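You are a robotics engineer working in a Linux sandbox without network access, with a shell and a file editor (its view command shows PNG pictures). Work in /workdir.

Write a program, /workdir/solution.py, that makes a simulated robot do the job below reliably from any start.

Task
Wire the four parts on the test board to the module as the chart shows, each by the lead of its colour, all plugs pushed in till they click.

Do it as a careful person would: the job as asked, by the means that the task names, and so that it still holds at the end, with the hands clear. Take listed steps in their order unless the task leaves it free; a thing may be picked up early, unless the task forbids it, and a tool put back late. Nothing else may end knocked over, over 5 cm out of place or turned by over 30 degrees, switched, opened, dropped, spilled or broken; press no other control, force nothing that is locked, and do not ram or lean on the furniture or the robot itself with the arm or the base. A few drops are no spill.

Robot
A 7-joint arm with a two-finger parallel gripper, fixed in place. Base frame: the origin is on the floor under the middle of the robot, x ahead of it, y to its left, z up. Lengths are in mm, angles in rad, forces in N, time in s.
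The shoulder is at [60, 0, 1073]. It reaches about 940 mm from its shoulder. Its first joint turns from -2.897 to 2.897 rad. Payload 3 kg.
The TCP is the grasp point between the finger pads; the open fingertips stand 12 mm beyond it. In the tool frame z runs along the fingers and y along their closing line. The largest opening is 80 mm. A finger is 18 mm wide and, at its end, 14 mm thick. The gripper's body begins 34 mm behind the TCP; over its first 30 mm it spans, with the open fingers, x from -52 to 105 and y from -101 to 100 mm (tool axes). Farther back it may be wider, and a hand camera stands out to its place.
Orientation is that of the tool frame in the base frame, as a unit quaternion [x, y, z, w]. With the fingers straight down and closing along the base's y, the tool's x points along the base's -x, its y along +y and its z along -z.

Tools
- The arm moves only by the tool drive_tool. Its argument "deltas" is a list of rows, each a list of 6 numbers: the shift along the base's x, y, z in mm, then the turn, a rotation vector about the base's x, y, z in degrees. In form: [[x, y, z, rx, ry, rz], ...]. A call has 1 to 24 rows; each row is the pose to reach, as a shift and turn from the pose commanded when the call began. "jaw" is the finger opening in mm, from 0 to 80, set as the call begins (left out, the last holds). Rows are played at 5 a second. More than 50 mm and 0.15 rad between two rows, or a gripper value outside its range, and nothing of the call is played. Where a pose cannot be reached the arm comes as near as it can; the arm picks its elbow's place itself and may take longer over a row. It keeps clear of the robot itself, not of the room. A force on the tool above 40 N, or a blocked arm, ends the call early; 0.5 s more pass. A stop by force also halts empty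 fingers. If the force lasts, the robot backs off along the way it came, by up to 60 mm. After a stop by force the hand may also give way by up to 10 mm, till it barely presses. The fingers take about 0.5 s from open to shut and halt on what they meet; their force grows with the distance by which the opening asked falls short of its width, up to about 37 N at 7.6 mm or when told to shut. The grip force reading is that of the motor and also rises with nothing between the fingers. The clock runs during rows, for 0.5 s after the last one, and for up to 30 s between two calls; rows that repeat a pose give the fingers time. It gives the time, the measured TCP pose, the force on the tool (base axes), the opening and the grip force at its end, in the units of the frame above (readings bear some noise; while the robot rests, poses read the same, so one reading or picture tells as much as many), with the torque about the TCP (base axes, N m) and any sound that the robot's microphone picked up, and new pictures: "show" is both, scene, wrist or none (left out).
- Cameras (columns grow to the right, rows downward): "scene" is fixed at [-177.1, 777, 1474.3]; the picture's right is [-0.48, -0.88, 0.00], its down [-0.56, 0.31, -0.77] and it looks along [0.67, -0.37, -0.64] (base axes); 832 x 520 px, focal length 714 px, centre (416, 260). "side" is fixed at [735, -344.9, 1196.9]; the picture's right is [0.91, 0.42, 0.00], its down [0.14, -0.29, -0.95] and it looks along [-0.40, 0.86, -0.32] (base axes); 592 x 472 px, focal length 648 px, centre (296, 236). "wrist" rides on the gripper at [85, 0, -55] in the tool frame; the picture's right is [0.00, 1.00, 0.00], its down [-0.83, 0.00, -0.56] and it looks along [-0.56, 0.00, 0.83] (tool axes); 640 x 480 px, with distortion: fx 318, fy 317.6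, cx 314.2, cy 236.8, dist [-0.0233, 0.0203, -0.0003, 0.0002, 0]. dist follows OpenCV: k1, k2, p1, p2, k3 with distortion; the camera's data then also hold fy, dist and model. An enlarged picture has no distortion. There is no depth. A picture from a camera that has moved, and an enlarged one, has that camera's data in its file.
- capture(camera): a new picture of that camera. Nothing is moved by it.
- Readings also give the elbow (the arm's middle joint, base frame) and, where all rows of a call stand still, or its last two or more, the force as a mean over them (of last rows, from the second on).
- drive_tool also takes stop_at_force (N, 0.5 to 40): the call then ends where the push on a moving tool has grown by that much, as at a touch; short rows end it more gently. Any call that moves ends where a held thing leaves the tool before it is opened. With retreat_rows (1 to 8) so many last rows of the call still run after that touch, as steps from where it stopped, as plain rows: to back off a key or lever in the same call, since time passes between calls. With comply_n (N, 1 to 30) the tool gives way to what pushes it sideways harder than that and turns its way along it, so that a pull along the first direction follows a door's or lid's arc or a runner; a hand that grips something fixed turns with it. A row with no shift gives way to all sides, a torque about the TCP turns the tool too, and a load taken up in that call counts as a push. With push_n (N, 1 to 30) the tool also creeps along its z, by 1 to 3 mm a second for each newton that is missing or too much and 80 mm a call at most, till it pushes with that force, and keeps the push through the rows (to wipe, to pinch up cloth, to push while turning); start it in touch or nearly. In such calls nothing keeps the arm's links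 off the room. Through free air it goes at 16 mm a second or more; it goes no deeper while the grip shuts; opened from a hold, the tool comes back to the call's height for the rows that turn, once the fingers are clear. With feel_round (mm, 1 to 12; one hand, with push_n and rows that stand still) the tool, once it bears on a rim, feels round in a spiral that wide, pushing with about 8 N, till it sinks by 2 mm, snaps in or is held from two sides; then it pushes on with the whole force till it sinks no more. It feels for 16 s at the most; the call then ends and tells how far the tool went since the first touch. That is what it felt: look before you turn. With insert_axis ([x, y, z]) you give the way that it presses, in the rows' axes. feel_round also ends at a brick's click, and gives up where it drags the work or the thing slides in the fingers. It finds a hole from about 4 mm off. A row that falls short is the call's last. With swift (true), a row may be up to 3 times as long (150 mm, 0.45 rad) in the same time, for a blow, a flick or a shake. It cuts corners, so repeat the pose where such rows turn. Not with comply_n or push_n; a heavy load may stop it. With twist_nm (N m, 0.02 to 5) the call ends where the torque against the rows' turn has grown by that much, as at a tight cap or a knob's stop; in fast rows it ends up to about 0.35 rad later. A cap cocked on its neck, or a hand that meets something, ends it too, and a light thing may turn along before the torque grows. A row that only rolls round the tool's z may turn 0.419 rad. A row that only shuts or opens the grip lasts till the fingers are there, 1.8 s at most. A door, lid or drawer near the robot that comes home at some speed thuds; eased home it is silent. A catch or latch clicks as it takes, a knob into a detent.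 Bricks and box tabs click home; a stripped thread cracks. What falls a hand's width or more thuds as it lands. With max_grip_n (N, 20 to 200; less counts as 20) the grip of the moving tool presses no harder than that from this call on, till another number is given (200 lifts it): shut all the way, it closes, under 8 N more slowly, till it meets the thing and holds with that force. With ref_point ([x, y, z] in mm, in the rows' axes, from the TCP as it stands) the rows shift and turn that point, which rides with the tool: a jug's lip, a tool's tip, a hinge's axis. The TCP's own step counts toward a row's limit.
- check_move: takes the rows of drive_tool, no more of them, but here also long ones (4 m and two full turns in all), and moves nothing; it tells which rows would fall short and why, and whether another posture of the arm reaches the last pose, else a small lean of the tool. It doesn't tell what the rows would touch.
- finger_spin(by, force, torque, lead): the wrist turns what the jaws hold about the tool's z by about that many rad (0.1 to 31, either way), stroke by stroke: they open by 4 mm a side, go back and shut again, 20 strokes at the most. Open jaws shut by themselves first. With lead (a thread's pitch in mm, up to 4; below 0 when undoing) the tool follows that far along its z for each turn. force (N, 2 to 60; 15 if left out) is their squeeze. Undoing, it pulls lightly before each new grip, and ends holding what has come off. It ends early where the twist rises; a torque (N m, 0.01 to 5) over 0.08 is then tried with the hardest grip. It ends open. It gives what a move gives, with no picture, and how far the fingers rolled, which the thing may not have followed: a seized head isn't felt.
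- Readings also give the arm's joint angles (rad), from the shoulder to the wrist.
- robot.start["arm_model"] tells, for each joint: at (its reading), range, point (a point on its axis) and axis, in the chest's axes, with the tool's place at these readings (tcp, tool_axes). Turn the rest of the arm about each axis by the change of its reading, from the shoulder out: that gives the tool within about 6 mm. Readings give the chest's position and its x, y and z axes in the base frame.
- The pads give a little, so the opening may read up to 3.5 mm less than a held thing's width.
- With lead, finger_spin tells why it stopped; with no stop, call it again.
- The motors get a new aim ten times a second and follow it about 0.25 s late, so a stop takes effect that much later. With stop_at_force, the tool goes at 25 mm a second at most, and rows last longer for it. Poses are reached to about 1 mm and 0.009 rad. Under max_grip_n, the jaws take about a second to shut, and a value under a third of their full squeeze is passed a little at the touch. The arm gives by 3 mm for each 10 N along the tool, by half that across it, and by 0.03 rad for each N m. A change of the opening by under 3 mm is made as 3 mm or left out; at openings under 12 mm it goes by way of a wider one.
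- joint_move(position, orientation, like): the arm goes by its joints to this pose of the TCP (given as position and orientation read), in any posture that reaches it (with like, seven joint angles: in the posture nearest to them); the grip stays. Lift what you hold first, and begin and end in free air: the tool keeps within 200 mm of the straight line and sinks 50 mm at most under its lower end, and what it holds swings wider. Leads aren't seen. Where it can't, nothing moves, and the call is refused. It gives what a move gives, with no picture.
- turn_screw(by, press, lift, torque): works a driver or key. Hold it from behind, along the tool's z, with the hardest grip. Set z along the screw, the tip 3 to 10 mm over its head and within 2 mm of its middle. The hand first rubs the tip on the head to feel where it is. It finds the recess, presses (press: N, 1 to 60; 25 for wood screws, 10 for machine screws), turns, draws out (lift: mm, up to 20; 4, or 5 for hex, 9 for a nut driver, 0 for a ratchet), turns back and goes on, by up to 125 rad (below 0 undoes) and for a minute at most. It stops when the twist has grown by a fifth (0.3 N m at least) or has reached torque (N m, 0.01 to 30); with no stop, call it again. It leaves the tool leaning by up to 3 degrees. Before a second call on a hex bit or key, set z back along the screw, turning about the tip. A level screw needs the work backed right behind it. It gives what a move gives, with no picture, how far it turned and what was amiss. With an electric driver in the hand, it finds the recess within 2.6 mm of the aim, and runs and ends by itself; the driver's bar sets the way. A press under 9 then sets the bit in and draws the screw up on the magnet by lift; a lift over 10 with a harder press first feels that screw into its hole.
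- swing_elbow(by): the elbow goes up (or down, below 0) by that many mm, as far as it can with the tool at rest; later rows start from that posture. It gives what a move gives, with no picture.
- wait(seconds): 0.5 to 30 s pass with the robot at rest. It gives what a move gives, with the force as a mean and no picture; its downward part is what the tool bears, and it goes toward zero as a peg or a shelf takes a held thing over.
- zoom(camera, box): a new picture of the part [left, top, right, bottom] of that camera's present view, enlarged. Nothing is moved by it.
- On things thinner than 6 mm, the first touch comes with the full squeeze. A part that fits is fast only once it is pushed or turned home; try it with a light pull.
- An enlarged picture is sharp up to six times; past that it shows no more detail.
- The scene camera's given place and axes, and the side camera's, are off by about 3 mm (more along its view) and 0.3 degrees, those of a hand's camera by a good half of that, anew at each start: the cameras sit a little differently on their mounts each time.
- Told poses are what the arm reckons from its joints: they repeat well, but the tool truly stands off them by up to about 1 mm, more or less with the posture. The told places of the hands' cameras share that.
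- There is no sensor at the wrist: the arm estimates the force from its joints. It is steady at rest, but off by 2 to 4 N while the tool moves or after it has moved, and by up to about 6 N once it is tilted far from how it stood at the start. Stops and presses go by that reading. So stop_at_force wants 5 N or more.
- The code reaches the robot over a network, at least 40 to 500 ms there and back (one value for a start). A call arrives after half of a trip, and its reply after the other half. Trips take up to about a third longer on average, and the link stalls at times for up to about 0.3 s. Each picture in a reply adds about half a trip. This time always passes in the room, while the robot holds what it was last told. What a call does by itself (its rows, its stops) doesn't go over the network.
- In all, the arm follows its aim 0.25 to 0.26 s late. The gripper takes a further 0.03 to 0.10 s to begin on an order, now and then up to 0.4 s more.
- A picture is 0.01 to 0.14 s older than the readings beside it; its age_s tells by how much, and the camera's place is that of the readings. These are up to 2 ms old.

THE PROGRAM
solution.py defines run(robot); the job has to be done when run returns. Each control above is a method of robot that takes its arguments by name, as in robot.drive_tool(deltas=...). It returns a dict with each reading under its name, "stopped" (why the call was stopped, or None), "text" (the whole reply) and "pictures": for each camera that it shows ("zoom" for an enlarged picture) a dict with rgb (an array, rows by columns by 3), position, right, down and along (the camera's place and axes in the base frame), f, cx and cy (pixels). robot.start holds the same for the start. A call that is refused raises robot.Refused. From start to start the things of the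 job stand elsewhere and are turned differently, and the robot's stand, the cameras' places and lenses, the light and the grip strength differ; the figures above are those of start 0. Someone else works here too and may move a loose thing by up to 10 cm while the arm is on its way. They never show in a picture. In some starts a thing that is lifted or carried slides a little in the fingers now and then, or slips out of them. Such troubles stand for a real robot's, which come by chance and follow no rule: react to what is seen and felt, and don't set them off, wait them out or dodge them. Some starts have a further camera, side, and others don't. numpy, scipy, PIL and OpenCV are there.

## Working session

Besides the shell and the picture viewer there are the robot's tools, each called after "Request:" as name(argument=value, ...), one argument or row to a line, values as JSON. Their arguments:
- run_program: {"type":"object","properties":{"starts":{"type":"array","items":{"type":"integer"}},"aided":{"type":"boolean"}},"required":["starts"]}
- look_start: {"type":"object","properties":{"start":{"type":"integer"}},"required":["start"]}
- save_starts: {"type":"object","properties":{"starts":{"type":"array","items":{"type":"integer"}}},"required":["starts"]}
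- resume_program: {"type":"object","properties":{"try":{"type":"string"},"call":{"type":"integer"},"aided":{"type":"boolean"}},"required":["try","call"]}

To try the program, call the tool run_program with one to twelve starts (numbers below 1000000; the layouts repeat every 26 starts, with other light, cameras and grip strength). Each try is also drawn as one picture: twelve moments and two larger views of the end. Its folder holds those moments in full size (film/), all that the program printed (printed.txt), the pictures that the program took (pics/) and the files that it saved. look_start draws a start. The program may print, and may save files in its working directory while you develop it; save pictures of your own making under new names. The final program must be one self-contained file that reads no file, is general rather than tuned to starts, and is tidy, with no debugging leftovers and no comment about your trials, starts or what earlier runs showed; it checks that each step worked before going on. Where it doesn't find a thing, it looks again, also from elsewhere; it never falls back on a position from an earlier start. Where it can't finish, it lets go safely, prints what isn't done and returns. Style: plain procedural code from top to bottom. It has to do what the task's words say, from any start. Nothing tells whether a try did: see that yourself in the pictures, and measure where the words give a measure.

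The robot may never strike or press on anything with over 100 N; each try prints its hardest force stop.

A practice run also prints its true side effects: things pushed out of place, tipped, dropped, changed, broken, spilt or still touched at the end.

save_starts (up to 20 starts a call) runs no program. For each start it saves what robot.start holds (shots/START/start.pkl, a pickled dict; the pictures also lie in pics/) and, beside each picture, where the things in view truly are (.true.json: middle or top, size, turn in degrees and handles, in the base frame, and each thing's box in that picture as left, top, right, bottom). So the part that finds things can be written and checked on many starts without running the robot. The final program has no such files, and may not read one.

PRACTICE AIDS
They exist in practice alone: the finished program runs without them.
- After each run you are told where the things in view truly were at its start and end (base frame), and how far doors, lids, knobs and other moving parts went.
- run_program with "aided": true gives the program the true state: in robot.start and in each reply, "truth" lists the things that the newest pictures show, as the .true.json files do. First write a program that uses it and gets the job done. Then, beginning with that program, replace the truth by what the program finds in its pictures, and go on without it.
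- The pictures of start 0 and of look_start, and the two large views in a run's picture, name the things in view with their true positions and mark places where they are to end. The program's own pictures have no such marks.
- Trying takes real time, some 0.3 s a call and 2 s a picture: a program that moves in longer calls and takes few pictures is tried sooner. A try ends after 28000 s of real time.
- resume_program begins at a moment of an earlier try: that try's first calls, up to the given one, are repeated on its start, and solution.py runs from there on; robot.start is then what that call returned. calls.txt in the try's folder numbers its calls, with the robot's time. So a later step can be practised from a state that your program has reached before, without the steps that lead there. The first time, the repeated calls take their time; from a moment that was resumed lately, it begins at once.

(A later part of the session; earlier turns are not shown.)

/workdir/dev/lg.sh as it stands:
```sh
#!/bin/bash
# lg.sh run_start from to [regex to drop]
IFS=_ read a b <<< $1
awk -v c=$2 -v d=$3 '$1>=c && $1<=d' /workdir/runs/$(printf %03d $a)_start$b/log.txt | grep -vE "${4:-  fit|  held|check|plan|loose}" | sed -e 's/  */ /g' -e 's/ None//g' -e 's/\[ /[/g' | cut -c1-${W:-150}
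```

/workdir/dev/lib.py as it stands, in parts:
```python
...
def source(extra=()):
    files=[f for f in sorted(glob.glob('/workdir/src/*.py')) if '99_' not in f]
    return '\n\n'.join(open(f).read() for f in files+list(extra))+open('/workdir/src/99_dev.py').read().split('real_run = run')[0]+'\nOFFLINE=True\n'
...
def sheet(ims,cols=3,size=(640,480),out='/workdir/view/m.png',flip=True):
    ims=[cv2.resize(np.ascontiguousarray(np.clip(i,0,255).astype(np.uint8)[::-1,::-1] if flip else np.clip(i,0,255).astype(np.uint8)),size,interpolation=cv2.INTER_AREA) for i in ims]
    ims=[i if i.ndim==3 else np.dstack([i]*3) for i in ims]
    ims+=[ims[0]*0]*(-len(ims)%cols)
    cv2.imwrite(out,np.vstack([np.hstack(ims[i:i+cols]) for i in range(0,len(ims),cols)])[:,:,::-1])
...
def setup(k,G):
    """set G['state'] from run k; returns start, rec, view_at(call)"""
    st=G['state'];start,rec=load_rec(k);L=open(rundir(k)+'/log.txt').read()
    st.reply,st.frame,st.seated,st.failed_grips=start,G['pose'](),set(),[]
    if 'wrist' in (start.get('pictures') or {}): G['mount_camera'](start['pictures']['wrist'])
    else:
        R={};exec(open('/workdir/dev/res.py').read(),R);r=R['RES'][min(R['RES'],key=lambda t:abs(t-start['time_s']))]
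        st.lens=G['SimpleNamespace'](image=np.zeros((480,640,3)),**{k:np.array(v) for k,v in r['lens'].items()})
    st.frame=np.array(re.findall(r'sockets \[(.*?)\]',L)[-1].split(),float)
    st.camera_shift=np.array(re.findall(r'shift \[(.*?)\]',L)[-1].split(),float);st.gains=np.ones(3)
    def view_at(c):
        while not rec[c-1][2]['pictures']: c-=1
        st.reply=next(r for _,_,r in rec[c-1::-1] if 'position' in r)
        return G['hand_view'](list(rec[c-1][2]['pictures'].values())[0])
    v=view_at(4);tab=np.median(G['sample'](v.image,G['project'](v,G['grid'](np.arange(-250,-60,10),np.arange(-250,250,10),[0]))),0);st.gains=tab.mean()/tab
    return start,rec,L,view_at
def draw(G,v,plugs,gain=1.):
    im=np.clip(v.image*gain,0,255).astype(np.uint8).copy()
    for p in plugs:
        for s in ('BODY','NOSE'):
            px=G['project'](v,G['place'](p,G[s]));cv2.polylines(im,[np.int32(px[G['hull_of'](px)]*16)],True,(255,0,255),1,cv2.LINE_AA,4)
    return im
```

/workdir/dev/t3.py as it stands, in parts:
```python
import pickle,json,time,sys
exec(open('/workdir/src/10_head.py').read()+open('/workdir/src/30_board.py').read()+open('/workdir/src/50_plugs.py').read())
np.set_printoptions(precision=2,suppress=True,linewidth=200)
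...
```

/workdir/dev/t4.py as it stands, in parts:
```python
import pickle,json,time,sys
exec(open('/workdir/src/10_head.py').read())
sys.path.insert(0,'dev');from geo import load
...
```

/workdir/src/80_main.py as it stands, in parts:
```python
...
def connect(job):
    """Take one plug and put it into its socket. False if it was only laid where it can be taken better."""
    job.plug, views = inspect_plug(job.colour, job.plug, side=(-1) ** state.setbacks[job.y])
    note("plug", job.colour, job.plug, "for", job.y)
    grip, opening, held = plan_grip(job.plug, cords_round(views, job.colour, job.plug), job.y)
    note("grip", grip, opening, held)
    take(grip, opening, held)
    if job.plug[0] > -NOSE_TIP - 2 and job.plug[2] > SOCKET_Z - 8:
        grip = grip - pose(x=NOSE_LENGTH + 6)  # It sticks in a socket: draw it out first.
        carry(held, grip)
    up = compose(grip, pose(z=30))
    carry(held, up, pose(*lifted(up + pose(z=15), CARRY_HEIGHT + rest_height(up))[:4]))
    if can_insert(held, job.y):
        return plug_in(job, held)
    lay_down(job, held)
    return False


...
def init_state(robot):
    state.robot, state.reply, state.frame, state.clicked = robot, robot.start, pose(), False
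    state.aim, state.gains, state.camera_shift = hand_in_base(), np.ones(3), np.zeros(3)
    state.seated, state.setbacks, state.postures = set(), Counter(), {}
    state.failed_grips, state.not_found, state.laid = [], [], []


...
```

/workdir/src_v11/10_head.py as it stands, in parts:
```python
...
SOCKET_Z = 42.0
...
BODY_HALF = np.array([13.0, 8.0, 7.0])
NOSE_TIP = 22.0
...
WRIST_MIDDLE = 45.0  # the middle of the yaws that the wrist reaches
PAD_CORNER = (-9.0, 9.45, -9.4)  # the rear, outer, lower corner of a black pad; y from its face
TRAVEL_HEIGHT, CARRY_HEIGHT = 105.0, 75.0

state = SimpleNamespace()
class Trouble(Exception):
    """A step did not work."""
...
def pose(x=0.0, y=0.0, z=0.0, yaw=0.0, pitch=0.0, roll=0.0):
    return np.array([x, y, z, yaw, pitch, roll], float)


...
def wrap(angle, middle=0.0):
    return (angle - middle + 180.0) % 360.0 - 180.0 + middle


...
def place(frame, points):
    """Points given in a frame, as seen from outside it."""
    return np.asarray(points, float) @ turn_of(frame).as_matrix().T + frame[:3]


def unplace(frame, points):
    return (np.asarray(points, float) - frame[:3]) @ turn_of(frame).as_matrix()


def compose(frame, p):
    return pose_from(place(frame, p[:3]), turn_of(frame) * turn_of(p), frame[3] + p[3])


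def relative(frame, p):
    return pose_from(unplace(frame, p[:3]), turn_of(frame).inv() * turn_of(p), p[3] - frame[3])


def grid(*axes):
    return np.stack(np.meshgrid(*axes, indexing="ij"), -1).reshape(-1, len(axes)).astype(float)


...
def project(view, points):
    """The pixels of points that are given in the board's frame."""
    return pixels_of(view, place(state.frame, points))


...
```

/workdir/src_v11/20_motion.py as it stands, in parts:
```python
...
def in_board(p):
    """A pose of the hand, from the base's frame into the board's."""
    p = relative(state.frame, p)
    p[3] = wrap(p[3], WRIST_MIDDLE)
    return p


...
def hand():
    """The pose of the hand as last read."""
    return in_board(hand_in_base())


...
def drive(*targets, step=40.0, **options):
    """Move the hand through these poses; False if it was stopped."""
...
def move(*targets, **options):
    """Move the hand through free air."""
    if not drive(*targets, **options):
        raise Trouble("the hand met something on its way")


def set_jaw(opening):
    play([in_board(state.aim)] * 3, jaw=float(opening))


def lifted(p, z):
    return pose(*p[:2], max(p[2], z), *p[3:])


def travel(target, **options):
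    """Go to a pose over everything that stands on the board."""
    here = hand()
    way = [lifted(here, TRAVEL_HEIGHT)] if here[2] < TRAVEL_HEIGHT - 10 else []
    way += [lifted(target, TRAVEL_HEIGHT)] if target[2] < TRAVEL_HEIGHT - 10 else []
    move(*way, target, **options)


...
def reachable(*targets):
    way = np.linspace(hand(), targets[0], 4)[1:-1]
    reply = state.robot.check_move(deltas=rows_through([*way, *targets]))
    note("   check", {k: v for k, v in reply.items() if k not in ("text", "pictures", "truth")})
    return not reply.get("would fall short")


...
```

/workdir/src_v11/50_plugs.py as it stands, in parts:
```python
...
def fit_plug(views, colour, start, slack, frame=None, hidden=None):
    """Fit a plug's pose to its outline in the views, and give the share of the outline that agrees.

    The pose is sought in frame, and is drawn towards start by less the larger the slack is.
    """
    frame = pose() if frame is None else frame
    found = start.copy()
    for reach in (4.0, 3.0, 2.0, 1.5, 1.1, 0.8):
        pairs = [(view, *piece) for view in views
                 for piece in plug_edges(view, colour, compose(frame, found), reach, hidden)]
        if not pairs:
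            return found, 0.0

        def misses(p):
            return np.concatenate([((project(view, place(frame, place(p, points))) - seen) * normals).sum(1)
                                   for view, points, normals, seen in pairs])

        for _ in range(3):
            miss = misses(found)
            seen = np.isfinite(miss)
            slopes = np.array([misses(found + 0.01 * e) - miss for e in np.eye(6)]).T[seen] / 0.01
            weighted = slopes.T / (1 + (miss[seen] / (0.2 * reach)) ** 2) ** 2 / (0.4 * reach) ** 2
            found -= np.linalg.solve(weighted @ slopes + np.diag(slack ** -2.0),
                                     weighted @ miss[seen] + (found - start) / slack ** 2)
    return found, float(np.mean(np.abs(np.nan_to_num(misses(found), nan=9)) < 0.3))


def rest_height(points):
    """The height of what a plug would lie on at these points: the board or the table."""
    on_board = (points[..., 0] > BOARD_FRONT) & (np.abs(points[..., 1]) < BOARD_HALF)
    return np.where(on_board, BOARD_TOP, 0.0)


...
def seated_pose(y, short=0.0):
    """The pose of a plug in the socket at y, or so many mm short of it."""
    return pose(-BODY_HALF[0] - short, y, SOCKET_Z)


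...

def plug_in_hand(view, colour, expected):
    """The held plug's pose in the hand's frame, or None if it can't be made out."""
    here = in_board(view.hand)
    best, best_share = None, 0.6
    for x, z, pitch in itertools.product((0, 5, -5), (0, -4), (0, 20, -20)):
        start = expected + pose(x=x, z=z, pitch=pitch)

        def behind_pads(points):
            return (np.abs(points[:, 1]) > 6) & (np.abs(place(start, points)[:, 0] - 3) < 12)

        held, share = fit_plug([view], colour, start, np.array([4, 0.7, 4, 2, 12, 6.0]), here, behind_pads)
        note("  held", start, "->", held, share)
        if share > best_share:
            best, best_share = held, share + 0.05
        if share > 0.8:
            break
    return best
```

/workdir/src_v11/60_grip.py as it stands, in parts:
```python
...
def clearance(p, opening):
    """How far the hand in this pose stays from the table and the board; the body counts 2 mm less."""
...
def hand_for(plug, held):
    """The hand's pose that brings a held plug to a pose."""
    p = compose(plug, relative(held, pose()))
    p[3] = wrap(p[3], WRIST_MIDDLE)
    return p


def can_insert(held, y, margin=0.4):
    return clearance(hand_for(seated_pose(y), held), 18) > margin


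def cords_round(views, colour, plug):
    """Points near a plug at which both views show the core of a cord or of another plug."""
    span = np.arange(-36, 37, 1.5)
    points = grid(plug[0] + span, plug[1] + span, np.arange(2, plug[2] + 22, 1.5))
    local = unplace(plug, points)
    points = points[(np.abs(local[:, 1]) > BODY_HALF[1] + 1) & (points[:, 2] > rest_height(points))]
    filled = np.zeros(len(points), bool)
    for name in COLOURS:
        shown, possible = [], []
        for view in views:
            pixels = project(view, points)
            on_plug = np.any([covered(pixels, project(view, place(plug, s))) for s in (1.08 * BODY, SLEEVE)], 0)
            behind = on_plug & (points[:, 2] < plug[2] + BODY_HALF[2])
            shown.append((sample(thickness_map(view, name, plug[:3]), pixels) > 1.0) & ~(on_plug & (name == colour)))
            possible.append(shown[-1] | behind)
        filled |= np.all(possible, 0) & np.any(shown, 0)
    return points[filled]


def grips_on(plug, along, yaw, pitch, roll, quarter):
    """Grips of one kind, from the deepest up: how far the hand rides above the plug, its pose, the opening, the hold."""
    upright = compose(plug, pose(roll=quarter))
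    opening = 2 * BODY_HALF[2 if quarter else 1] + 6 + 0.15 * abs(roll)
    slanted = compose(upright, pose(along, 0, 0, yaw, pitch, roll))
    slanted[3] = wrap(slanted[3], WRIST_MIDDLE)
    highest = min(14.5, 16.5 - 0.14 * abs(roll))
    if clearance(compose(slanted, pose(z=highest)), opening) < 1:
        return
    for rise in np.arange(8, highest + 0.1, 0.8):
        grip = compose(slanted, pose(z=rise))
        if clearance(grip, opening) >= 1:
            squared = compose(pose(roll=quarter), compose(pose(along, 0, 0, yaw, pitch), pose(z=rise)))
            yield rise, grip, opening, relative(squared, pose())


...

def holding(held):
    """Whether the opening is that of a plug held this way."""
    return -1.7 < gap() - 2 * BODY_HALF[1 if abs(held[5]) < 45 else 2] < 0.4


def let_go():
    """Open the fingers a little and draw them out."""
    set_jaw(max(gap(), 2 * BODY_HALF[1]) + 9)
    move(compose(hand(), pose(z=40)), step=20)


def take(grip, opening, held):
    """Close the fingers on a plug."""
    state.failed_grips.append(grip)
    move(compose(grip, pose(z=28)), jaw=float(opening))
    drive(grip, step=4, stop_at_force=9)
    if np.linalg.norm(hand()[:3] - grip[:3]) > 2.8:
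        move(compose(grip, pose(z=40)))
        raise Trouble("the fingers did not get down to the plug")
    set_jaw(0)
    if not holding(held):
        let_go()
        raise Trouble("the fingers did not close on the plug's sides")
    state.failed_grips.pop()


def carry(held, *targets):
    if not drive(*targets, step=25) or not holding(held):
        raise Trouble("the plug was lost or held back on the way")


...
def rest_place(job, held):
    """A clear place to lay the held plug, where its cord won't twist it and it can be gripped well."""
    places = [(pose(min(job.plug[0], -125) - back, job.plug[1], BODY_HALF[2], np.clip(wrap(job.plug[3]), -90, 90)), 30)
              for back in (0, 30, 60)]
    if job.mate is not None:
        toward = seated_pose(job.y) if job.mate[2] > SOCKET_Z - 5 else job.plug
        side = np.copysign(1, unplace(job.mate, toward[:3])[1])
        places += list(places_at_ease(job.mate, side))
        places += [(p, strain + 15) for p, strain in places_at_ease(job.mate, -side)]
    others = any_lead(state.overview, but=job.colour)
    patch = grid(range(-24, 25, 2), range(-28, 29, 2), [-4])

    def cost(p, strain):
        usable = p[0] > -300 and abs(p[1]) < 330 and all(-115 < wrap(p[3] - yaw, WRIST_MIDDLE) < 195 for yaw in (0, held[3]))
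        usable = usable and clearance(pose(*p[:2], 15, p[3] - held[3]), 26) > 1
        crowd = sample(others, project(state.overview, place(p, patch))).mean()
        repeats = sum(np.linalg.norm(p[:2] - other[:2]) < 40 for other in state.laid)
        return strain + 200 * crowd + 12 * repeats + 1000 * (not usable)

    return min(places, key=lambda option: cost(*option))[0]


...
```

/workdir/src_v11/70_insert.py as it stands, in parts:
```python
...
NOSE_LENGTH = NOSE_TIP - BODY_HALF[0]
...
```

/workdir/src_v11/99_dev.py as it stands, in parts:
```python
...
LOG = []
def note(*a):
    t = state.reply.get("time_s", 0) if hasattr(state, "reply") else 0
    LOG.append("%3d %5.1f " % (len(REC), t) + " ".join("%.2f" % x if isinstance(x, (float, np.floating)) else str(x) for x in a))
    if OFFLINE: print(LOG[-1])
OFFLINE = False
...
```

View /workdir/view/m.png

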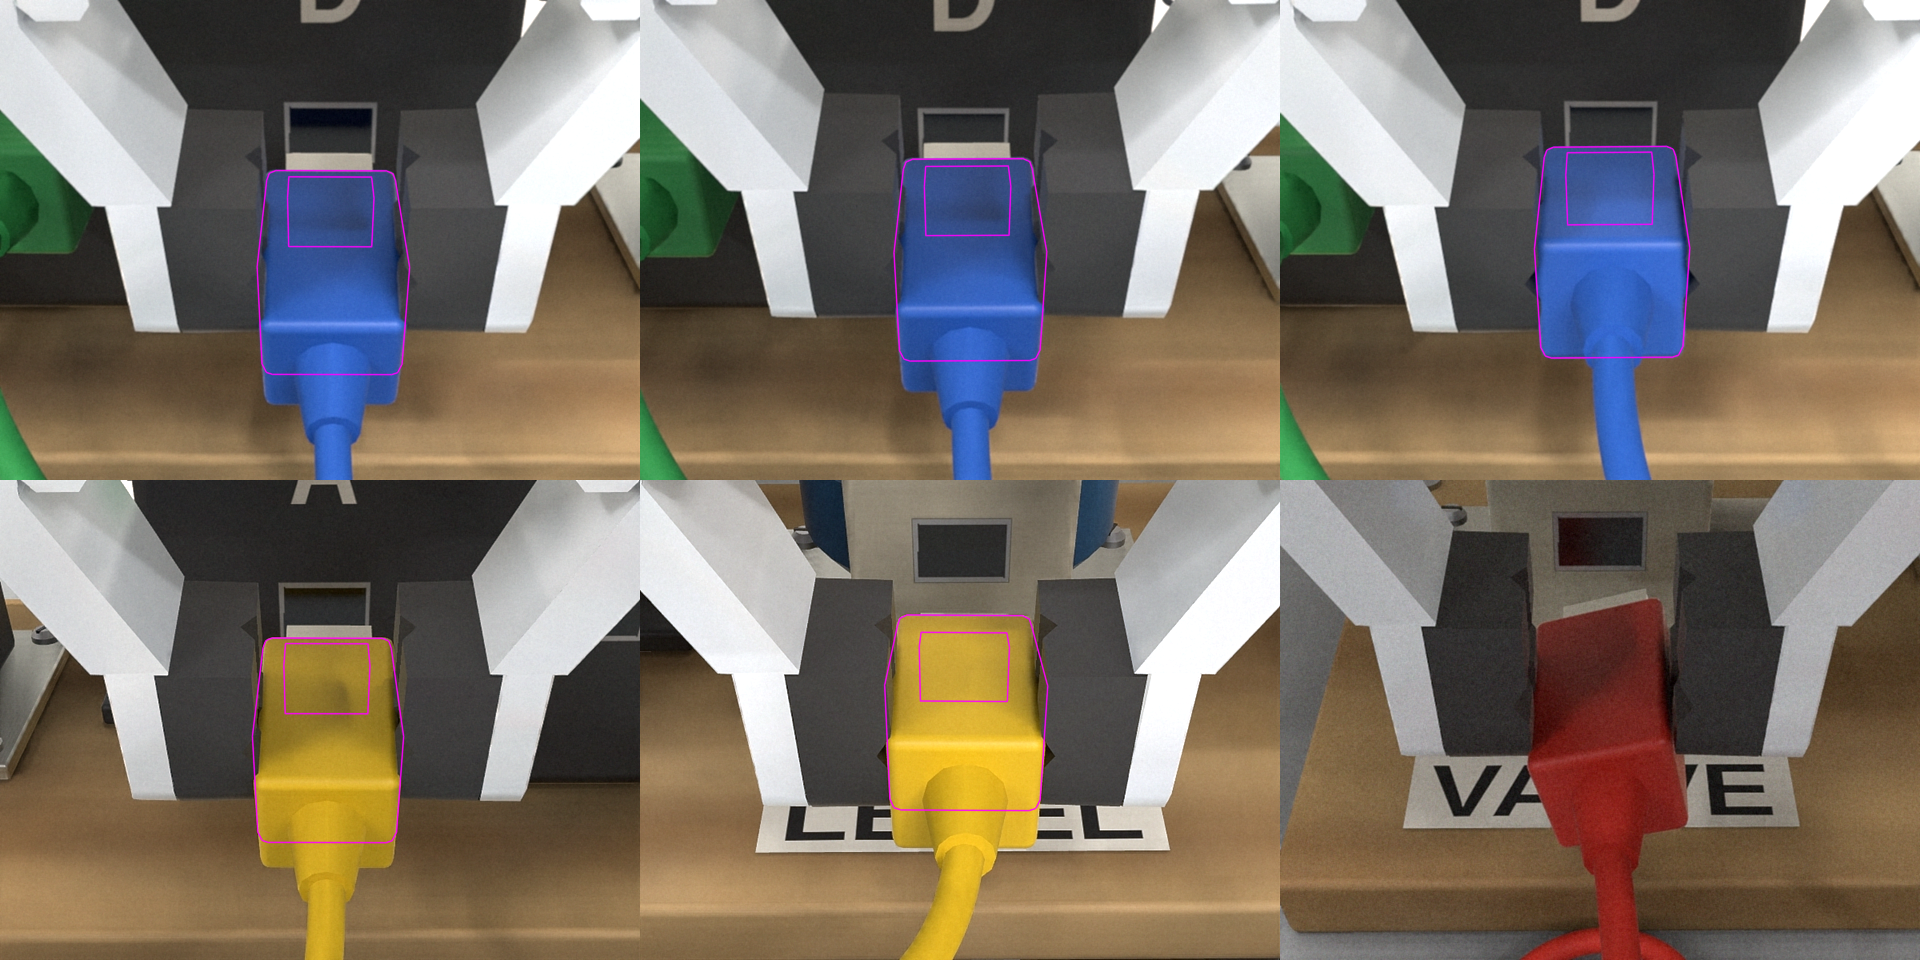

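```bash
cd /workdir && python3 - <<'EOF'
import re
p='src/50_plugs.py';s=open(p).read()
s=s.replace('''    return found, float(np.mean(np.abs(np.nan_to_num(misses(found), nan=9)) < 0.3))
''','''    agrees = np.abs(np.nan_to_num(misses(found), nan=9)) < 0.3
    facing = np.concatenate([np.round(np.arctan2(*normals.T) / (np.pi / 2)) % 4 for _, _, normals, _ in pairs])
    return found, float(np.mean([agrees[facing == side].sum() / max((facing == side).sum(), 3) for side in range(4)]))
''')
s=s.replace('''    """Fit a plug's pose to its outline in the views, and give the share of the outline that agrees.
''','''    """Fit a plug's pose to its outline in the views, and give the share that agrees, as a mean over four sides.
''')
old=s[s.index('def plug_in_hand'):]
new='''def plug_in_hand(view, colour, expected):
    """The held plug's pose in the hand's frame, or None if it can't be made out."""
    here = in_board(view.hand)
    best, best_share = None, 0.65
    for roll, x, z, pitch in itertools.product((0, 14, -14), (0, 5, -5), (0, -4), (0, -13, -26, 13, -39)):
        start = expected + pose(x=x, z=z, pitch=pitch, roll=roll)

        def behind_pads(points):
            return (np.abs(points[:, 1]) > 6) & (np.abs(place(start, points)[:, 0] - 3) < 12)

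        held, share = fit_plug([view], colour, start, np.array([4, 0.7, 4, 2, 12, 6.0]), here, behind_pads)
        note("  held", start, "->", held, share)
        if share > best_share:
            best, best_share = held, share + 0.02
        if share > 0.88:
            break
    return best
'''
s=s.replace(old,new)
open(p,'w').write(s)
EOF
cat > dev/t10.py <<'EOF'
# re-evaluate all in-hand fits of the given runs
import sys;sys.path.insert(0,'/workdir/dev');from lib import *
exec(source(),globals());OFFLINE=False
import time
C={'r':'red','g':'green','b':'blue','y':'yellow'}
for d in sys.argv[1:]:
    start,rec,L,view_at=setup(d,globals());out=[];first=True
    for l in L.splitlines():
        m=l.split(None,2)
        if len(m)<3 or not m[0].isdigit():continue
        c,t,x=m
        if x.startswith('plug '): colour=x.split()[1]
        if x.startswith('grip '): held=np.array(re.findall(r'\[(.*?)\]',x)[1].split(),float)
        if x.startswith('aim ') or 'not seen in the f' in x:
            old=np.array(re.findall(r'\[(.*?)\]',x)[0].split(),float) if x.startswith('aim') else None
            LOG.clear();t0=time.time();new=plug_in_hand(view_at(int(c)),colour,held);n=len(LOG)
            sh=max(float(q.split()[-1]) for q in LOG)
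            diff=new is None or old is None or (np.abs(new-old)>[1,.4,1,1,3,2]).any()
            if diff or sh<.88: out.append('%s %s old %s new %s sh %.2f n %d %.1fs'%(c,colour,old,new,sh,n,time.time()-t0))
            if new is not None: held=new
    print(d,*out,sep='\n   ')
EOF
python3 dev/t10.py 11_1 11_2 11_4 11_5 11_6 11_8 11_9 11_10 11_11 11_12 11_13 11_14 10_21
```

```text
11_1
11_2
11_4
11_5
   47 green old [  6.   -0.  -13.8  -0.2  10.9   0.2] new [  1.8  -0.  -12.    0.1   6.3   0.3] sh 0.90 n 6 0.2s
   68 red old [  2.4  -0.  -13.2   0.4   0.9  -6.8] new [  2.7  -0.5 -13.4  -0.3   0.6  -7.7] sh 0.93 n 21 0.6s
   149 yellow old [  2.9   0.  -10.1  -0.1  10.3   0.2] new [  2.1  -0.1 -11.7  -0.7  -2.   -0.2] sh 1.00 n 2 0.1s
   159 yellow old [  2.7  -0.  -10.3  -0.   10.2   0.2] new [  2.1  -0.  -11.9  -0.2  -0.8   0.2] sh 0.97 n 1 0.1s
   168 yellow old [  2.3   0.  -10.8  -0.    9.4   0.2] new [  1.9  -0.  -12.   -0.2   0.8   0.2] sh 1.00 n 1 0.0s
11_6
11_8
11_9
   27 green old [  2.9   0.  -13.3  -0.5   0.7   7.9] new [  2.9   0.5 -13.3   0.2   0.5   8.5] sh 0.92 n 21 0.5s
   107 red old [  5.3   0.1 -11.3   0.1  18.4   0.1] new [  6.8  -0.1 -12.5   0.1  17.3   0.2] sh 0.91 n 21 0.4s
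11_10
   67 green old [  4.    0.3 -18.6  -0.7  -3.4   3.4] new [  3.3   0.1 -16.2  -0.3   9.    4. ] sh 1.00 n 1 0.0s
   79 green old [  2.6   0.1 -19.   -0.6  13.8   0.4] new [ -0.6  -0.1 -16.2   0.3  16.8   1. ] sh 1.00 n 24 0.6s
11_11
   39 red old [  2.4   0.  -12.5   0.6   0.6  -9.8] new [  2.4  -0.6 -12.5   0.6   0.5  -9.8] sh 0.92 n 4 0.1s
   83 green old None new None sh 0.50 n 90 2.1s
11_12
11_13
   28 red old None new [  2.   -0.9 -13.8   0.1  -1.4 -13.8] sh 0.95 n 81 2.5s
11_14
   150 blue old [  3.2  -0.1 -10.7   0.1  11.4   0.2] new [  2.9   0.  -13.2   0.4  -5.1   0.4] sh 1.00 n 7 0.2s
   159 blue old [  3.3  -0.1 -11.1   0.2  12.4  -0.2] new [  2.7  -0.1 -13.3   0.3  -3.6  -0.2] sh 0.94 n 1 0.1s
   169 blue old [  2.9  -0.1 -11.2  -0.   12.3  -0.7] new [  2.1  -0.1 -13.1   0.3  -2.2  -0.7] sh 1.00 n 1 0.1s
   179 blue old [  2.3  -0.1 -11.2   0.   12.   -1. ] new [  1.8  -0.1 -13.1   0.3  -1.   -0.9] sh 1.00 n 1 0.1s
   188 blue old [  1.7  -0.1 -11.7  -0.   10.6  -0.8] new [  1.5  -0.1 -13.2  -0.1   0.9  -1. ] sh 0.97 n 1 0.1s
   197 blue old [  1.6  -0.1 -12.1  -0.    9.3  -0.6] new [  1.4  -0.1 -13.3  -0.1   2.   -0.8] sh 1.00 n 1 0.1s
10_21
   127 yellow old [ 3.4 -0.1 -6.2  0.1 16.9  0.4] new [ 2.5 -0.1 -8.3  0.1  2.9  0.4] sh 0.87 n 90 2.8s
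```

```bash
cd /workdir && cat > dev/t11.py <<'EOF'
import sys;sys.path.insert(0,'/workdir/dev');from lib import *
exec(source(),globals());OFFLINE=False
ims=[]
for k,c,ps in [('11_5',47,[[6,0,-13.8,-.2,10.9,.2],[1.8,0,-12,.1,6.3,.3]]),('11_9',107,[[5.3,.1,-11.3,.1,18.4,.1],[6.8,-.1,-12.5,.1,17.3,.2]]),('11_10',67,[[4,.3,-18.6,-.7,-3.4,3.4],[3.3,.1,-16.2,-.3,9,4]])]:
    start,rec,L,view_at=setup(k,globals());v=view_at(c)
    for p in ps:
        pl=compose(in_board(v.hand),np.array(p,float));im=draw(globals(),v,[pl],1.6)
        px=project(v,place(pl,[[-12.7,-7,6.7],[-12.7,7,6.7]]));cv2.polylines(im,[np.int32(px*16)],False,(0,255,255),1,cv2.LINE_AA,4)
        h,w=im.shape[:2];ims.append(im[h//6:h*5//6,w//4:w*3//4])
sheet(ims[0::2]+ims[1::2],3,(480,480))
EOF
python3 dev/t11.py; dev/lg.sh 11_5 41 52 "fit|check|plan" | cut -c1-200; dev/lg.sh 11_10 61 88 "fit|check|plan|held" | cut -c1-200
```

```text
 41 65.5 grip [-145.6 -77.2 14.8 98.9 -9.7 0. ] 22.00 [3. 0. -8.5 0. 10. 0. ]
 42 68.0 play 3 {'jaw': 22.0} -> [-144.3 -82.2 42.7 98.7 -9.7 -0.1] F [-0.2 -1.1 0.1] gap 22.00 
 43 70.6 play 9 {'stop_at_force': 9} -> [-145.8 -77. 14.7 98.7 -9.7 -0.1] F [0.6 -1.7 0.5] gap 22.00 
 44 72.2 play 3 {'jaw': 0.0} -> [-145.8 -77. 14.8 98.7 -9.7 -0.1] F [0.3 -1.6 0.7] gap 15.10 
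 45 74.0 play 5 {} -> [-145. -82. 75.3 98.9 -0.3 -0. ] F [1.3 -0.6 0.8] gap 15.10 
 46 78.2 play 17 {} -> [-43.4 -21.1 49.6 0.3 -10. 0.1] F [2.5 -0.5 0.9] gap 15.10 
 47 78.2 held [3. 0. -8.5 0. 10. 0. ] -> [1.7 -0. -11.9 0.1 6.4 0.3] 0.74
 47 78.2 held [3. 0. -8.5 0. 30. 0. ] -> [3.1 -0. -7.7 0.4 31.1 0.5] 0.64
 47 78.2 held [3. 0. -8.5 0. -10. 0. ] -> [2.6 -0. -7.9 0.3 -9.9 0.3] 0.70
 47 78.2 held [3. 0. -12.5 0. 10. 0. ] -> [1.8 -0. -12. 0. 6.3 0.3] 0.74
 47 78.2 held [3. 0. -12.5 0. 30. 0. ] -> [2.9 -0. -8.9 0.3 25.4 0.4] 0.79
 47 78.2 held [3. 0. -12.5 0. -10. 0. ] -> [2.1 -0. -14.2 -0. -7.9 0.3] 0.78
 47 78.2 held [8. 0. -8.5 0. 10. 0. ] -> [8.2 -0. -8.1 -0. 9.3 0.1] 0.18
 47 78.2 held [8. 0. -8.5 0. 30. 0. ] -> [8. 0. -8.5 0. 30. 0. ] 0.00
 47 78.2 held [8. 0. -8.5 0. -10. 0. ] -> [6.7 -0.1 -10.2 -0.3 -10.4 0. ] 0.43
 47 78.2 held [8. 0. -12.5 0. 10. 0. ] -> [6. -0. -13.8 -0.2 10.9 0.2] 0.85
 47 78.2 aim [6. -0. -13.8 -0.2 10.9 0.2] socket [0. -0.1 -0.3]
 48 80.1 play 2 {} -> [-33.9 -21.3 54.4 0.4 -10.9 -0.2] F [-0.3 -1.1 0.5] gap 15.10 
 49 82.3 play 7 {} -> [-26.5 -21.3 53.7 0.4 -10.9 -0.2] F [0.4 0.5 0.3] gap 15.10 
 49 82.3 pushed: short 5.06 push -0.64 off [-0.3 -0.5 0.2 -0. 0.1] clicked False
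 50 83.9 play 4 {} -> [-25.5 -21. 53.6 0.3 -10.5 -0.3] F [-12. 0. 0.4] gap 15.10 
 50 83.9 pushed: short 4.00 push 11.74 off [0. -0.6 0. 0.4 0. ] clicked False
 51 85.7 play 4 {} -> [-21.9 -21.2 52.4 0.4 -10.3 -0.3] F [-8. -0.9 0.4] gap 15.10 
 51 85.7 pushed: short 0.39 push 7.71 off [-0.2 -1.8 0.2 0.5 -0.1] clicked False
 52 87.3 play 4 {} -> [-17.1 -21.3 52.4 0.4 -10.2 -0.2] F [-8.1 0. -0.1] gap 15.10 snap 
 52 87.3 pushed: short -4.35 push 7.78 off [-0.2 -1.8 0.1 0.6 0.1] clicked True
 61 87.7 grip [-95.1 1.7 20.4 91. -9.5 -14.6] 24.10 [3. 0. -14.1 0. 10. 0. ]
 62 89.9 play 4 {'jaw': 24.1} -> [-101.6 -2.8 46.7 90.9 -9.2 -14.4] F [0.4 0.3 1.7] gap 23.90 
 63 92.2 play 8 {'stop_at_force': 9} -> [-95. 1.5 20.4 90.9 -9.2 -14.3] F [-0.5 -0.8 1.7] gap 23.90 
 64 93.6 play 3 {'jaw': 0.0} -> [-95.4 1.5 22.9 90.8 -9.6 -14.4] F [-1.9 0.1 6.7] gap 14.80 
 65 95.5 play 6 {} -> [-102.7 -3.4 75.1 90.9 0. -0.3] F [0.9 -0.4 -0.2] gap 14.80 
 66 99.2 play 15 {} -> [-44.9 -254.7 55.4 -0.1 -10.2 0.1] F [-0.2 -0.1 1.6] gap 14.80 
 67 99.2 aim [4. 0.3 -18.6 -0.7 -3.4 3.4] socket [0. 0.1 -0.6]
 68 100.8 play 3 {} -> [-29. -254. 60.2 0.5 3.4 -3.2] F [0.1 -0.2 1.6] gap 14.80 
 69 102.9 play 7 {} -> [-23.4 -254.2 60.4 0.5 3.8 -3. ] F [-8.7 2.1 3.9] gap 14.80 
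 69 102.9 pushed: short 7.51 push 8.77 off [-0.1 -0.1 0. 0.3 0.3] clicked False
 70 104.3 play 4 {} -> [-23.1 -254.1 60.5 0.4 4.4 -2.9] F [-19.8 3.6 7.7] gap 14.80 
 70 104.3 pushed: short 7.16 push 19.87 off [-0. 0. -0.1 1. 0.5] clicked False
 71 105.8 play 4 {} -> [-21.8 -254.1 60.9 0.4 4.6 -2.9] F [-25.2 5.4 10. ] gap 14.80 
 71 105.8 pushed: short 5.88 push 25.24 off [-0. 0.4 -0.1 1.2 0.4] clicked False
 72 107.0 play 3 {} -> [-20.6 -254.1 61.6 0.3 4.6 -2.9] F [-26.3 5.4 11.5] gap 14.80 
 72 107.0 pushed: short 4.61 push 26.37 off [-0. 1.1 -0.2 1.2 0.4] clicked False
 73 108.1 play 2 {} -> [-19.3 -254.3 61.8 0.3 4.6 -2.8] F [-26.4 4.6 10.7] gap 14.80 
 73 108.1 pushed: short 3.34 push 26.44 off [-0.2 1.3 -0.2 1.2 0.5] clicked False
 74 109.2 play 2 {} -> [-18.5 -254.5 62.2 0.4 4.8 -2.8] F [-26.7 4.8 11. ] gap 14.80 
 74 109.2 pushed: short 2.56 push 26.72 off [-0.4 1.7 -0.1 1.4 0.5] clicked False
 75 110.2 play 2 {} -> [-17.8 -254.5 62.4 0.4 4.8 -2.8] F [-28.4 6. 13.2] gap 14.80 
 75 110.2 pushed: short 1.85 push 28.42 off [-0.4 1.9 -0.1 1.4 0.5] clicked False
 76 111.3 play 2 {} -> [-17.5 -254.5 62.6 0.4 4.7 -2.9] F [-0.4 0.6 0.7] gap 14.80 
 77 112.7 play 4 {} -> [-29.1 -254.9 61.9 0.6 4.7 -2.8] F [0.2 0.5 1.1] gap 14.80 
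 78 113.8 play 2 {} -> [-41.7 -253.9 61.5 0.4 3.3 -3.5] F [0.4 -1.1 0.1] gap 14.80 
 79 113.8 aim [2.6 0.1 -19. -0.6 13.8 0.4] socket [0. 0.2 -0. ]
 80 115.5 play 4 {} -> [-32.5 -255.2 59.9 0.6 -13.8 -0.4] F [0.8 -0.2 1.7] gap 14.80 
 81 117.6 play 7 {} -> [-24.9 -254.4 58.8 0.7 -13.6 -0.5] F [-1.3 0. 0.7] gap 14.80 
 81 117.6 pushed: short 4.93 push 2.05 off [0.4 -1. -0.1 0.2 0.1] clicked False
 82 119.0 play 4 {} -> [-22.6 -254.8 59. 0.6 -13.3 -0.4] F [-7.1 2.3 0.2] gap 14.80 
 82 119.0 pushed: short 2.60 push 7.92 off [0.1 -0.8 -0.1 0.5 0.2] clicked False
 83 120.5 play 4 {} -> [-20.8 -254.9 58.9 0.7 -13.1 -0.4] F [-12.6 2.7 1.1] gap 14.80 
 83 120.5 pushed: short 0.76 push 13.36 off [-0.1 -0.9 -0. 0.7 0.2] clicked False
 84 121.9 play 4 {} -> [-19.6 -255. 58.9 0.7 -12.8 -0.4] F [-20.8 2.8 3.5] gap 14.80 
 84 121.9 pushed: short -0.44 push 21.56 off [-0.2 -0.9 -0.1 1. 0.2] clicked False
 85 123.2 play 3 {} -> [-15.8 -255.1 58.7 0.6 -12.9 -0.3] F [-18.2 3.5 0.9] gap 14.80 snap 
 85 123.2 pushed: short -4.19 push 18.95 off [-0.2 -1.1 -0.2 0.9 0.2] clicked True
 86 124.2 play 2 {} -> [-15.8 -255.1 58.6 0.5 -13.1 -0.3] F [-2.4 0.3 -0.7] gap 14.80 
 87 125.7 play 3 {'jaw': 25.0} -> [-15.9 -255. 58.6 0.5 -13.1 -0.3] F [-0.6 -0.6 1.3] gap 24.70 
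 88 127.0 play 3 {} -> [-25.1 -255. 97.6 0.5 -13.1 -0.3] F [-0.2 0.4 1.6] gap 24.70 
```

View /workdir/view/m.png

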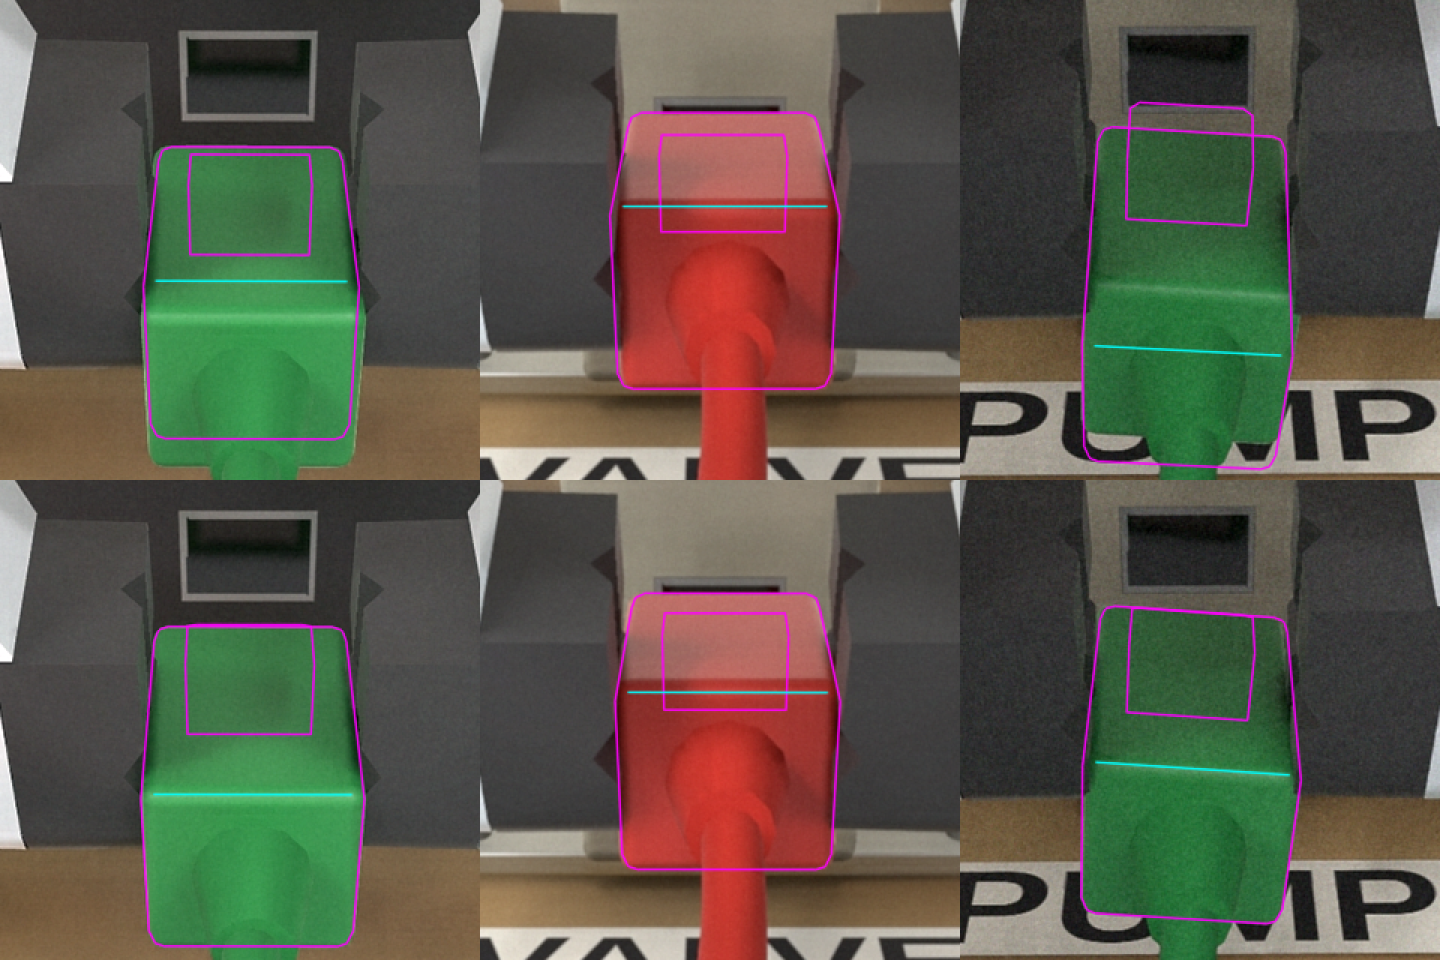

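```bash
cd /workdir && dev/lg.sh 11_9 101 113 "fit|check|plan|held|play" | cut -c1-160; python3 - <<'EOF'
p='/workdir/src/60_grip.py';s=open(p).read()
s=s.replace('''def can_insert(held, y, margin=0.4):
    return clearance(hand_for(seated_pose(y), held), 18) > margin
''','''def can_insert(held, y, margin=0.4):
    return np.abs(held[[3, 5]]).max() < 45 and clearance(hand_for(seated_pose(y), held), 18) > margin
''')
s=s.replace("span = np.arange(-36, 37, 1.5)","span = np.arange(-48, 49, 1.5)")
a=s.index('def grips_on');b=s.index('def holding')
s=s[:a]+'''def pinches(plug, along, yaw, pitch, roll, quarter):
    """Plain grips of one kind, from the deepest up. With a quarter turn they take the plug by top and bottom."""
    upright = compose(plug, pose(roll=quarter))
    opening = 2 * BODY_HALF[2 if quarter else 1] + 6 + 0.15 * abs(roll)
    slanted = compose(upright, pose(along, 0, 0, yaw, pitch, roll))
    slanted[3] = wrap(slanted[3], WRIST_MIDDLE)
    highest = min(14.5, 16.5 - 0.14 * abs(roll))
    if clearance(compose(slanted, pose(z=highest)), opening) < 1:
        return
    for rise in np.arange(8, highest + 0.1, 0.8):
        grip = compose(slanted, pose(z=rise))
        if clearance(grip, opening) >= 1:
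            squared = compose(pose(roll=quarter), compose(pose(along, 0, 0, yaw, pitch), pose(z=rise)))
            yield SimpleNamespace(path=[grip], opening=opening, held=relative(squared, pose()), cost=rise)


def rolling_grips(plug):
    """Grips for a plug on its side: a fingertip presses on its top and rolls it over between the jaws."""
    floor = rest_height(plug)
    if abs(plug[5]) < 60 or plug[2] > floor + 13:
        return
    for yaw, side, along in itertools.product((0, 180), (1, -1), (-3, 1)):
        foot = compose(pose(*plug[:2], floor, plug[3]), pose(along, yaw=yaw))
        foot[3] = wrap(foot[3], WRIST_MIDDLE)
        edge = compose(foot, pose(y=side * BODY_HALF[2]))
        path = []
        for angle, press in ((0, -3.0), *((angle, 2.5) for angle in range(0, 56, 5))):
            touch = place(compose(edge, pose(roll=-side * angle)), [0, -side * 5, 2 * BODY_HALF[1]]) - [0, 0, press]
            path.append(compose(pose(*touch, foot[3], 0, side * 19), pose(0, -side * 10, FINGER_TIP)))
        if min(clearance(p + pose(z=2.5), 20) for p in path) > 0:
            yield SimpleNamespace(path=path, opening=20.0, held=relative(pose(along, 0, 10, yaw), pose()), cost=9)


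def ways_to_grip(plug):
    """Families of grips with their awkwardness, the easiest first."""
    ways = [(1.0, rolling_grips(plug))]
    for kind in itertools.product((-3, 0, 3, -6, -9, -12, 7, 11), (0, 180), (-10, 0, -20, 15, -30, 30, -45),
                                  (0, 7, -7, 11, -11, 14, -14, 17, -17, 21, -21, 27, -27),
                                  (0, -np.copysign(90, plug[5]))):
        ways.append((np.abs(np.add(kind, [3, 0, 10, 0, 0])) @ [0.4, 0.06, 0.3, 0.2, 0.06], pinches(plug, *kind)))
    return sorted(ways, key=lambda way: way[0])


def in_the_way(cords, path, opening):
    """How many points of other leads lie where the fingers would be."""
    x, y, z = np.moveaxis([unplace(p, cords) for p in path], -1, 0)
    return ((np.abs(x) < 11.5) & (np.abs(y) < opening / 2 + 16) & (z > -FINGER_TIP - 2.3)).any(0).sum()


def tried_before(p):
    return sum(np.linalg.norm(p - other) < 5 for other in state.tried)


def plan_grip(plug, cords, y):
    """The best grip on a plug for the socket at y. None if the plug is hemmed in."""
    best, lowest, in_reach = None, np.inf, {}
    for awkwardness, grips in ways_to_grip(plug):
        if awkwardness + 8 > lowest:
            break
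        for grip in grips:
            first, last = grip.path[0], grip.path[-1]
            crowd = in_the_way(cords, grip.path, grip.opening)
            cost = awkwardness + grip.cost + 6 * np.log1p(crowd / 4) + 8 * tried_before(first)
            cost += 12 * (not can_insert(grip.held, y, 2))
            if cost < lowest:
                turn = tuple(np.round(first[3:] / 15))
                if turn not in in_reach:
                    in_reach[turn] = reachable(compose(first, pose(z=30)), last)
                if in_reach[turn]:
                    best, lowest, grip.crowd = grip, cost, crowd
                    note("    plan", cost, first, grip.held, len(grip.path), crowd)
    return best if best is not None and best.crowd < 100 else None


def nudge(plug, cords):
    """Push a plug with the shut fingers to where it has more room."""
    shape = place(plug, grid(np.linspace(-BODY_HALF[0], NOSE_TIP, 8), [-6, 0, 6], [0]))
    options = []
    for heading, aside, flip in itertools.product(range(0, 360, 30), (0, 9, -9, 16, -16), (0, 180)):
        lane = compose(pose(*plug[:2], rest_height(plug) + FINGER_TIP + 1.5, plug[3] + heading), pose(y=aside))
        own = unplace(lane, shape)
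        touch = own[np.abs(own[:, 1]) < 13, 0].min() - 10
        start, end = (compose(lane, pose(touch + way, yaw=flip)) for way in (-6, 32))
        start[3] = end[3] = wrap(start[3], WRIST_MIDDLE)
        goal = place(lane, own.mean(0) + [32, 0, 0])
        if min(clearance(start, 0), clearance(end, 0)) > 1 and -310 < goal[0] < max(-80, plug[0]):
            x, y, _ = unplace(lane, cords).T
            ahead = (x > touch) & (x < own[:, 0].max() + 32) & (y > own[:, 1].min() - 3) & (y < own[:, 1].max() + 3)
            swept = in_the_way(cords, np.linspace(start, end, 4), 0) + ahead.sum()
            cost = 5 * in_the_way(cords, [start], 0) + swept + 3 * abs(aside) + 300 * tried_before(start)
            options.append((cost, start, end))
    for cost, start, end in sorted(options, key=lambda option: option[0])[:12]:
        if reachable(start + pose(z=40), start, end):
            note("EV nudge", cost, start, end)
            state.tried.append(start)
            travel(start + pose(z=40), jaw=0.0)
            drive(start, end, step=4, stop_at_force=9)
            move(hand() + pose(z=40))
            return True
    return False


'''+s[b:]
a=s.index('def take(');b=s.index('def carry')
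s=s[:a]+'''def take(grip):
    """Close the fingers on a plug."""
    first = grip.path[0]
    state.tried.append(first)
    move(compose(first, pose(z=28)), jaw=float(grip.opening))
    drive(first, step=4, stop_at_force=9)
    there = np.linalg.norm(hand()[:3] - first[:3]) < 2.8
    if not there or len(grip.path) > 1 and not drive(*grip.path[1:], step=3, stop_at_force=18):
        move(compose(first, pose(z=40)))
        raise Trouble("the fingers did not get down to the plug")
    set_jaw(0)
    if not holding(grip.held):
        let_go()
        raise Trouble("the fingers did not close on the plug's sides")
    state.tried.pop()


'''+s[b:]
s=s.replace("patch = grid(range(-24, 25, 2), range(-28, 29, 2), [-4])","patch = grid(range(-24, 25, 2), range(-36, 37, 2), [-4])")
open(p,'w').write(s)
p='/workdir/src/10_head.py';s=open(p).read()
s=s.replace("TRAVEL_HEIGHT, CARRY","FINGER_TIP = 12.2  # beyond the TCP\nTRAVEL_HEIGHT, CARRY")
open(p,'w').write(s)
p='/workdir/src/80_main.py';s=open(p).read()
a=s.index("    grip, opening, held = plan_grip");b=s.index("    if can_insert(held, job.y):")
s=s[:a]+'''    cords = cords_round(views, job.colour, job.plug)
    grip = plan_grip(job.plug, cords, job.y)
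    if grip is None:
        if not nudge(job.plug, cords):
            raise Trouble(f"there is no way to get at the {job.colour} plug")
        return False
    note("grip", grip.path[-1], grip.opening, grip.held, len(grip.path))
    take(grip)
    here, held = grip.path[-1], grip.held
    if job.plug[0] > -NOSE_TIP - 2 and job.plug[2] > SOCKET_Z - 8:
        here = here - pose(x=NOSE_LENGTH + 6)  # It sticks in a socket: draw it out first.
        carry(held, here)
    up = compose(here, pose(z=30))
    carry(held, up, pose(*lifted(up + pose(z=15), CARRY_HEIGHT + rest_height(up))[:4]))
'''+s[b:]
s=s.replace("state.failed_grips","state.tried")
s=s.replace("False if it was only laid where it can be taken better.","False if it was only moved to where it can be taken better.")
open(p,'w').write(s)
EOF
sed -i 's/st.failed_grips/st.tried/' dev/lib.py
```

```text
101 150.6 grip [-98.5 89.7 15.9 -77.3 -20.5 0.4] 22.00 [5.6 0. -12.5 0. 20. 0. ]
107 161.3 aim [5.3 0.1 -11.3 0.1 18.4 0.1] socket
109 164.5 pushed: short 6.67 push 7.14 off [0.3 -0.1 -0.2 0.1 0.1] clicked False
110 165.9 pushed: short 4.48 push 11.46 off [0. 0.2 -0.2 0.3 0.1] clicked False
111 167.5 pushed: short -0.12 push 8.56 off [0.2 0.1 -0.1 0.3 0. ] clicked True
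```

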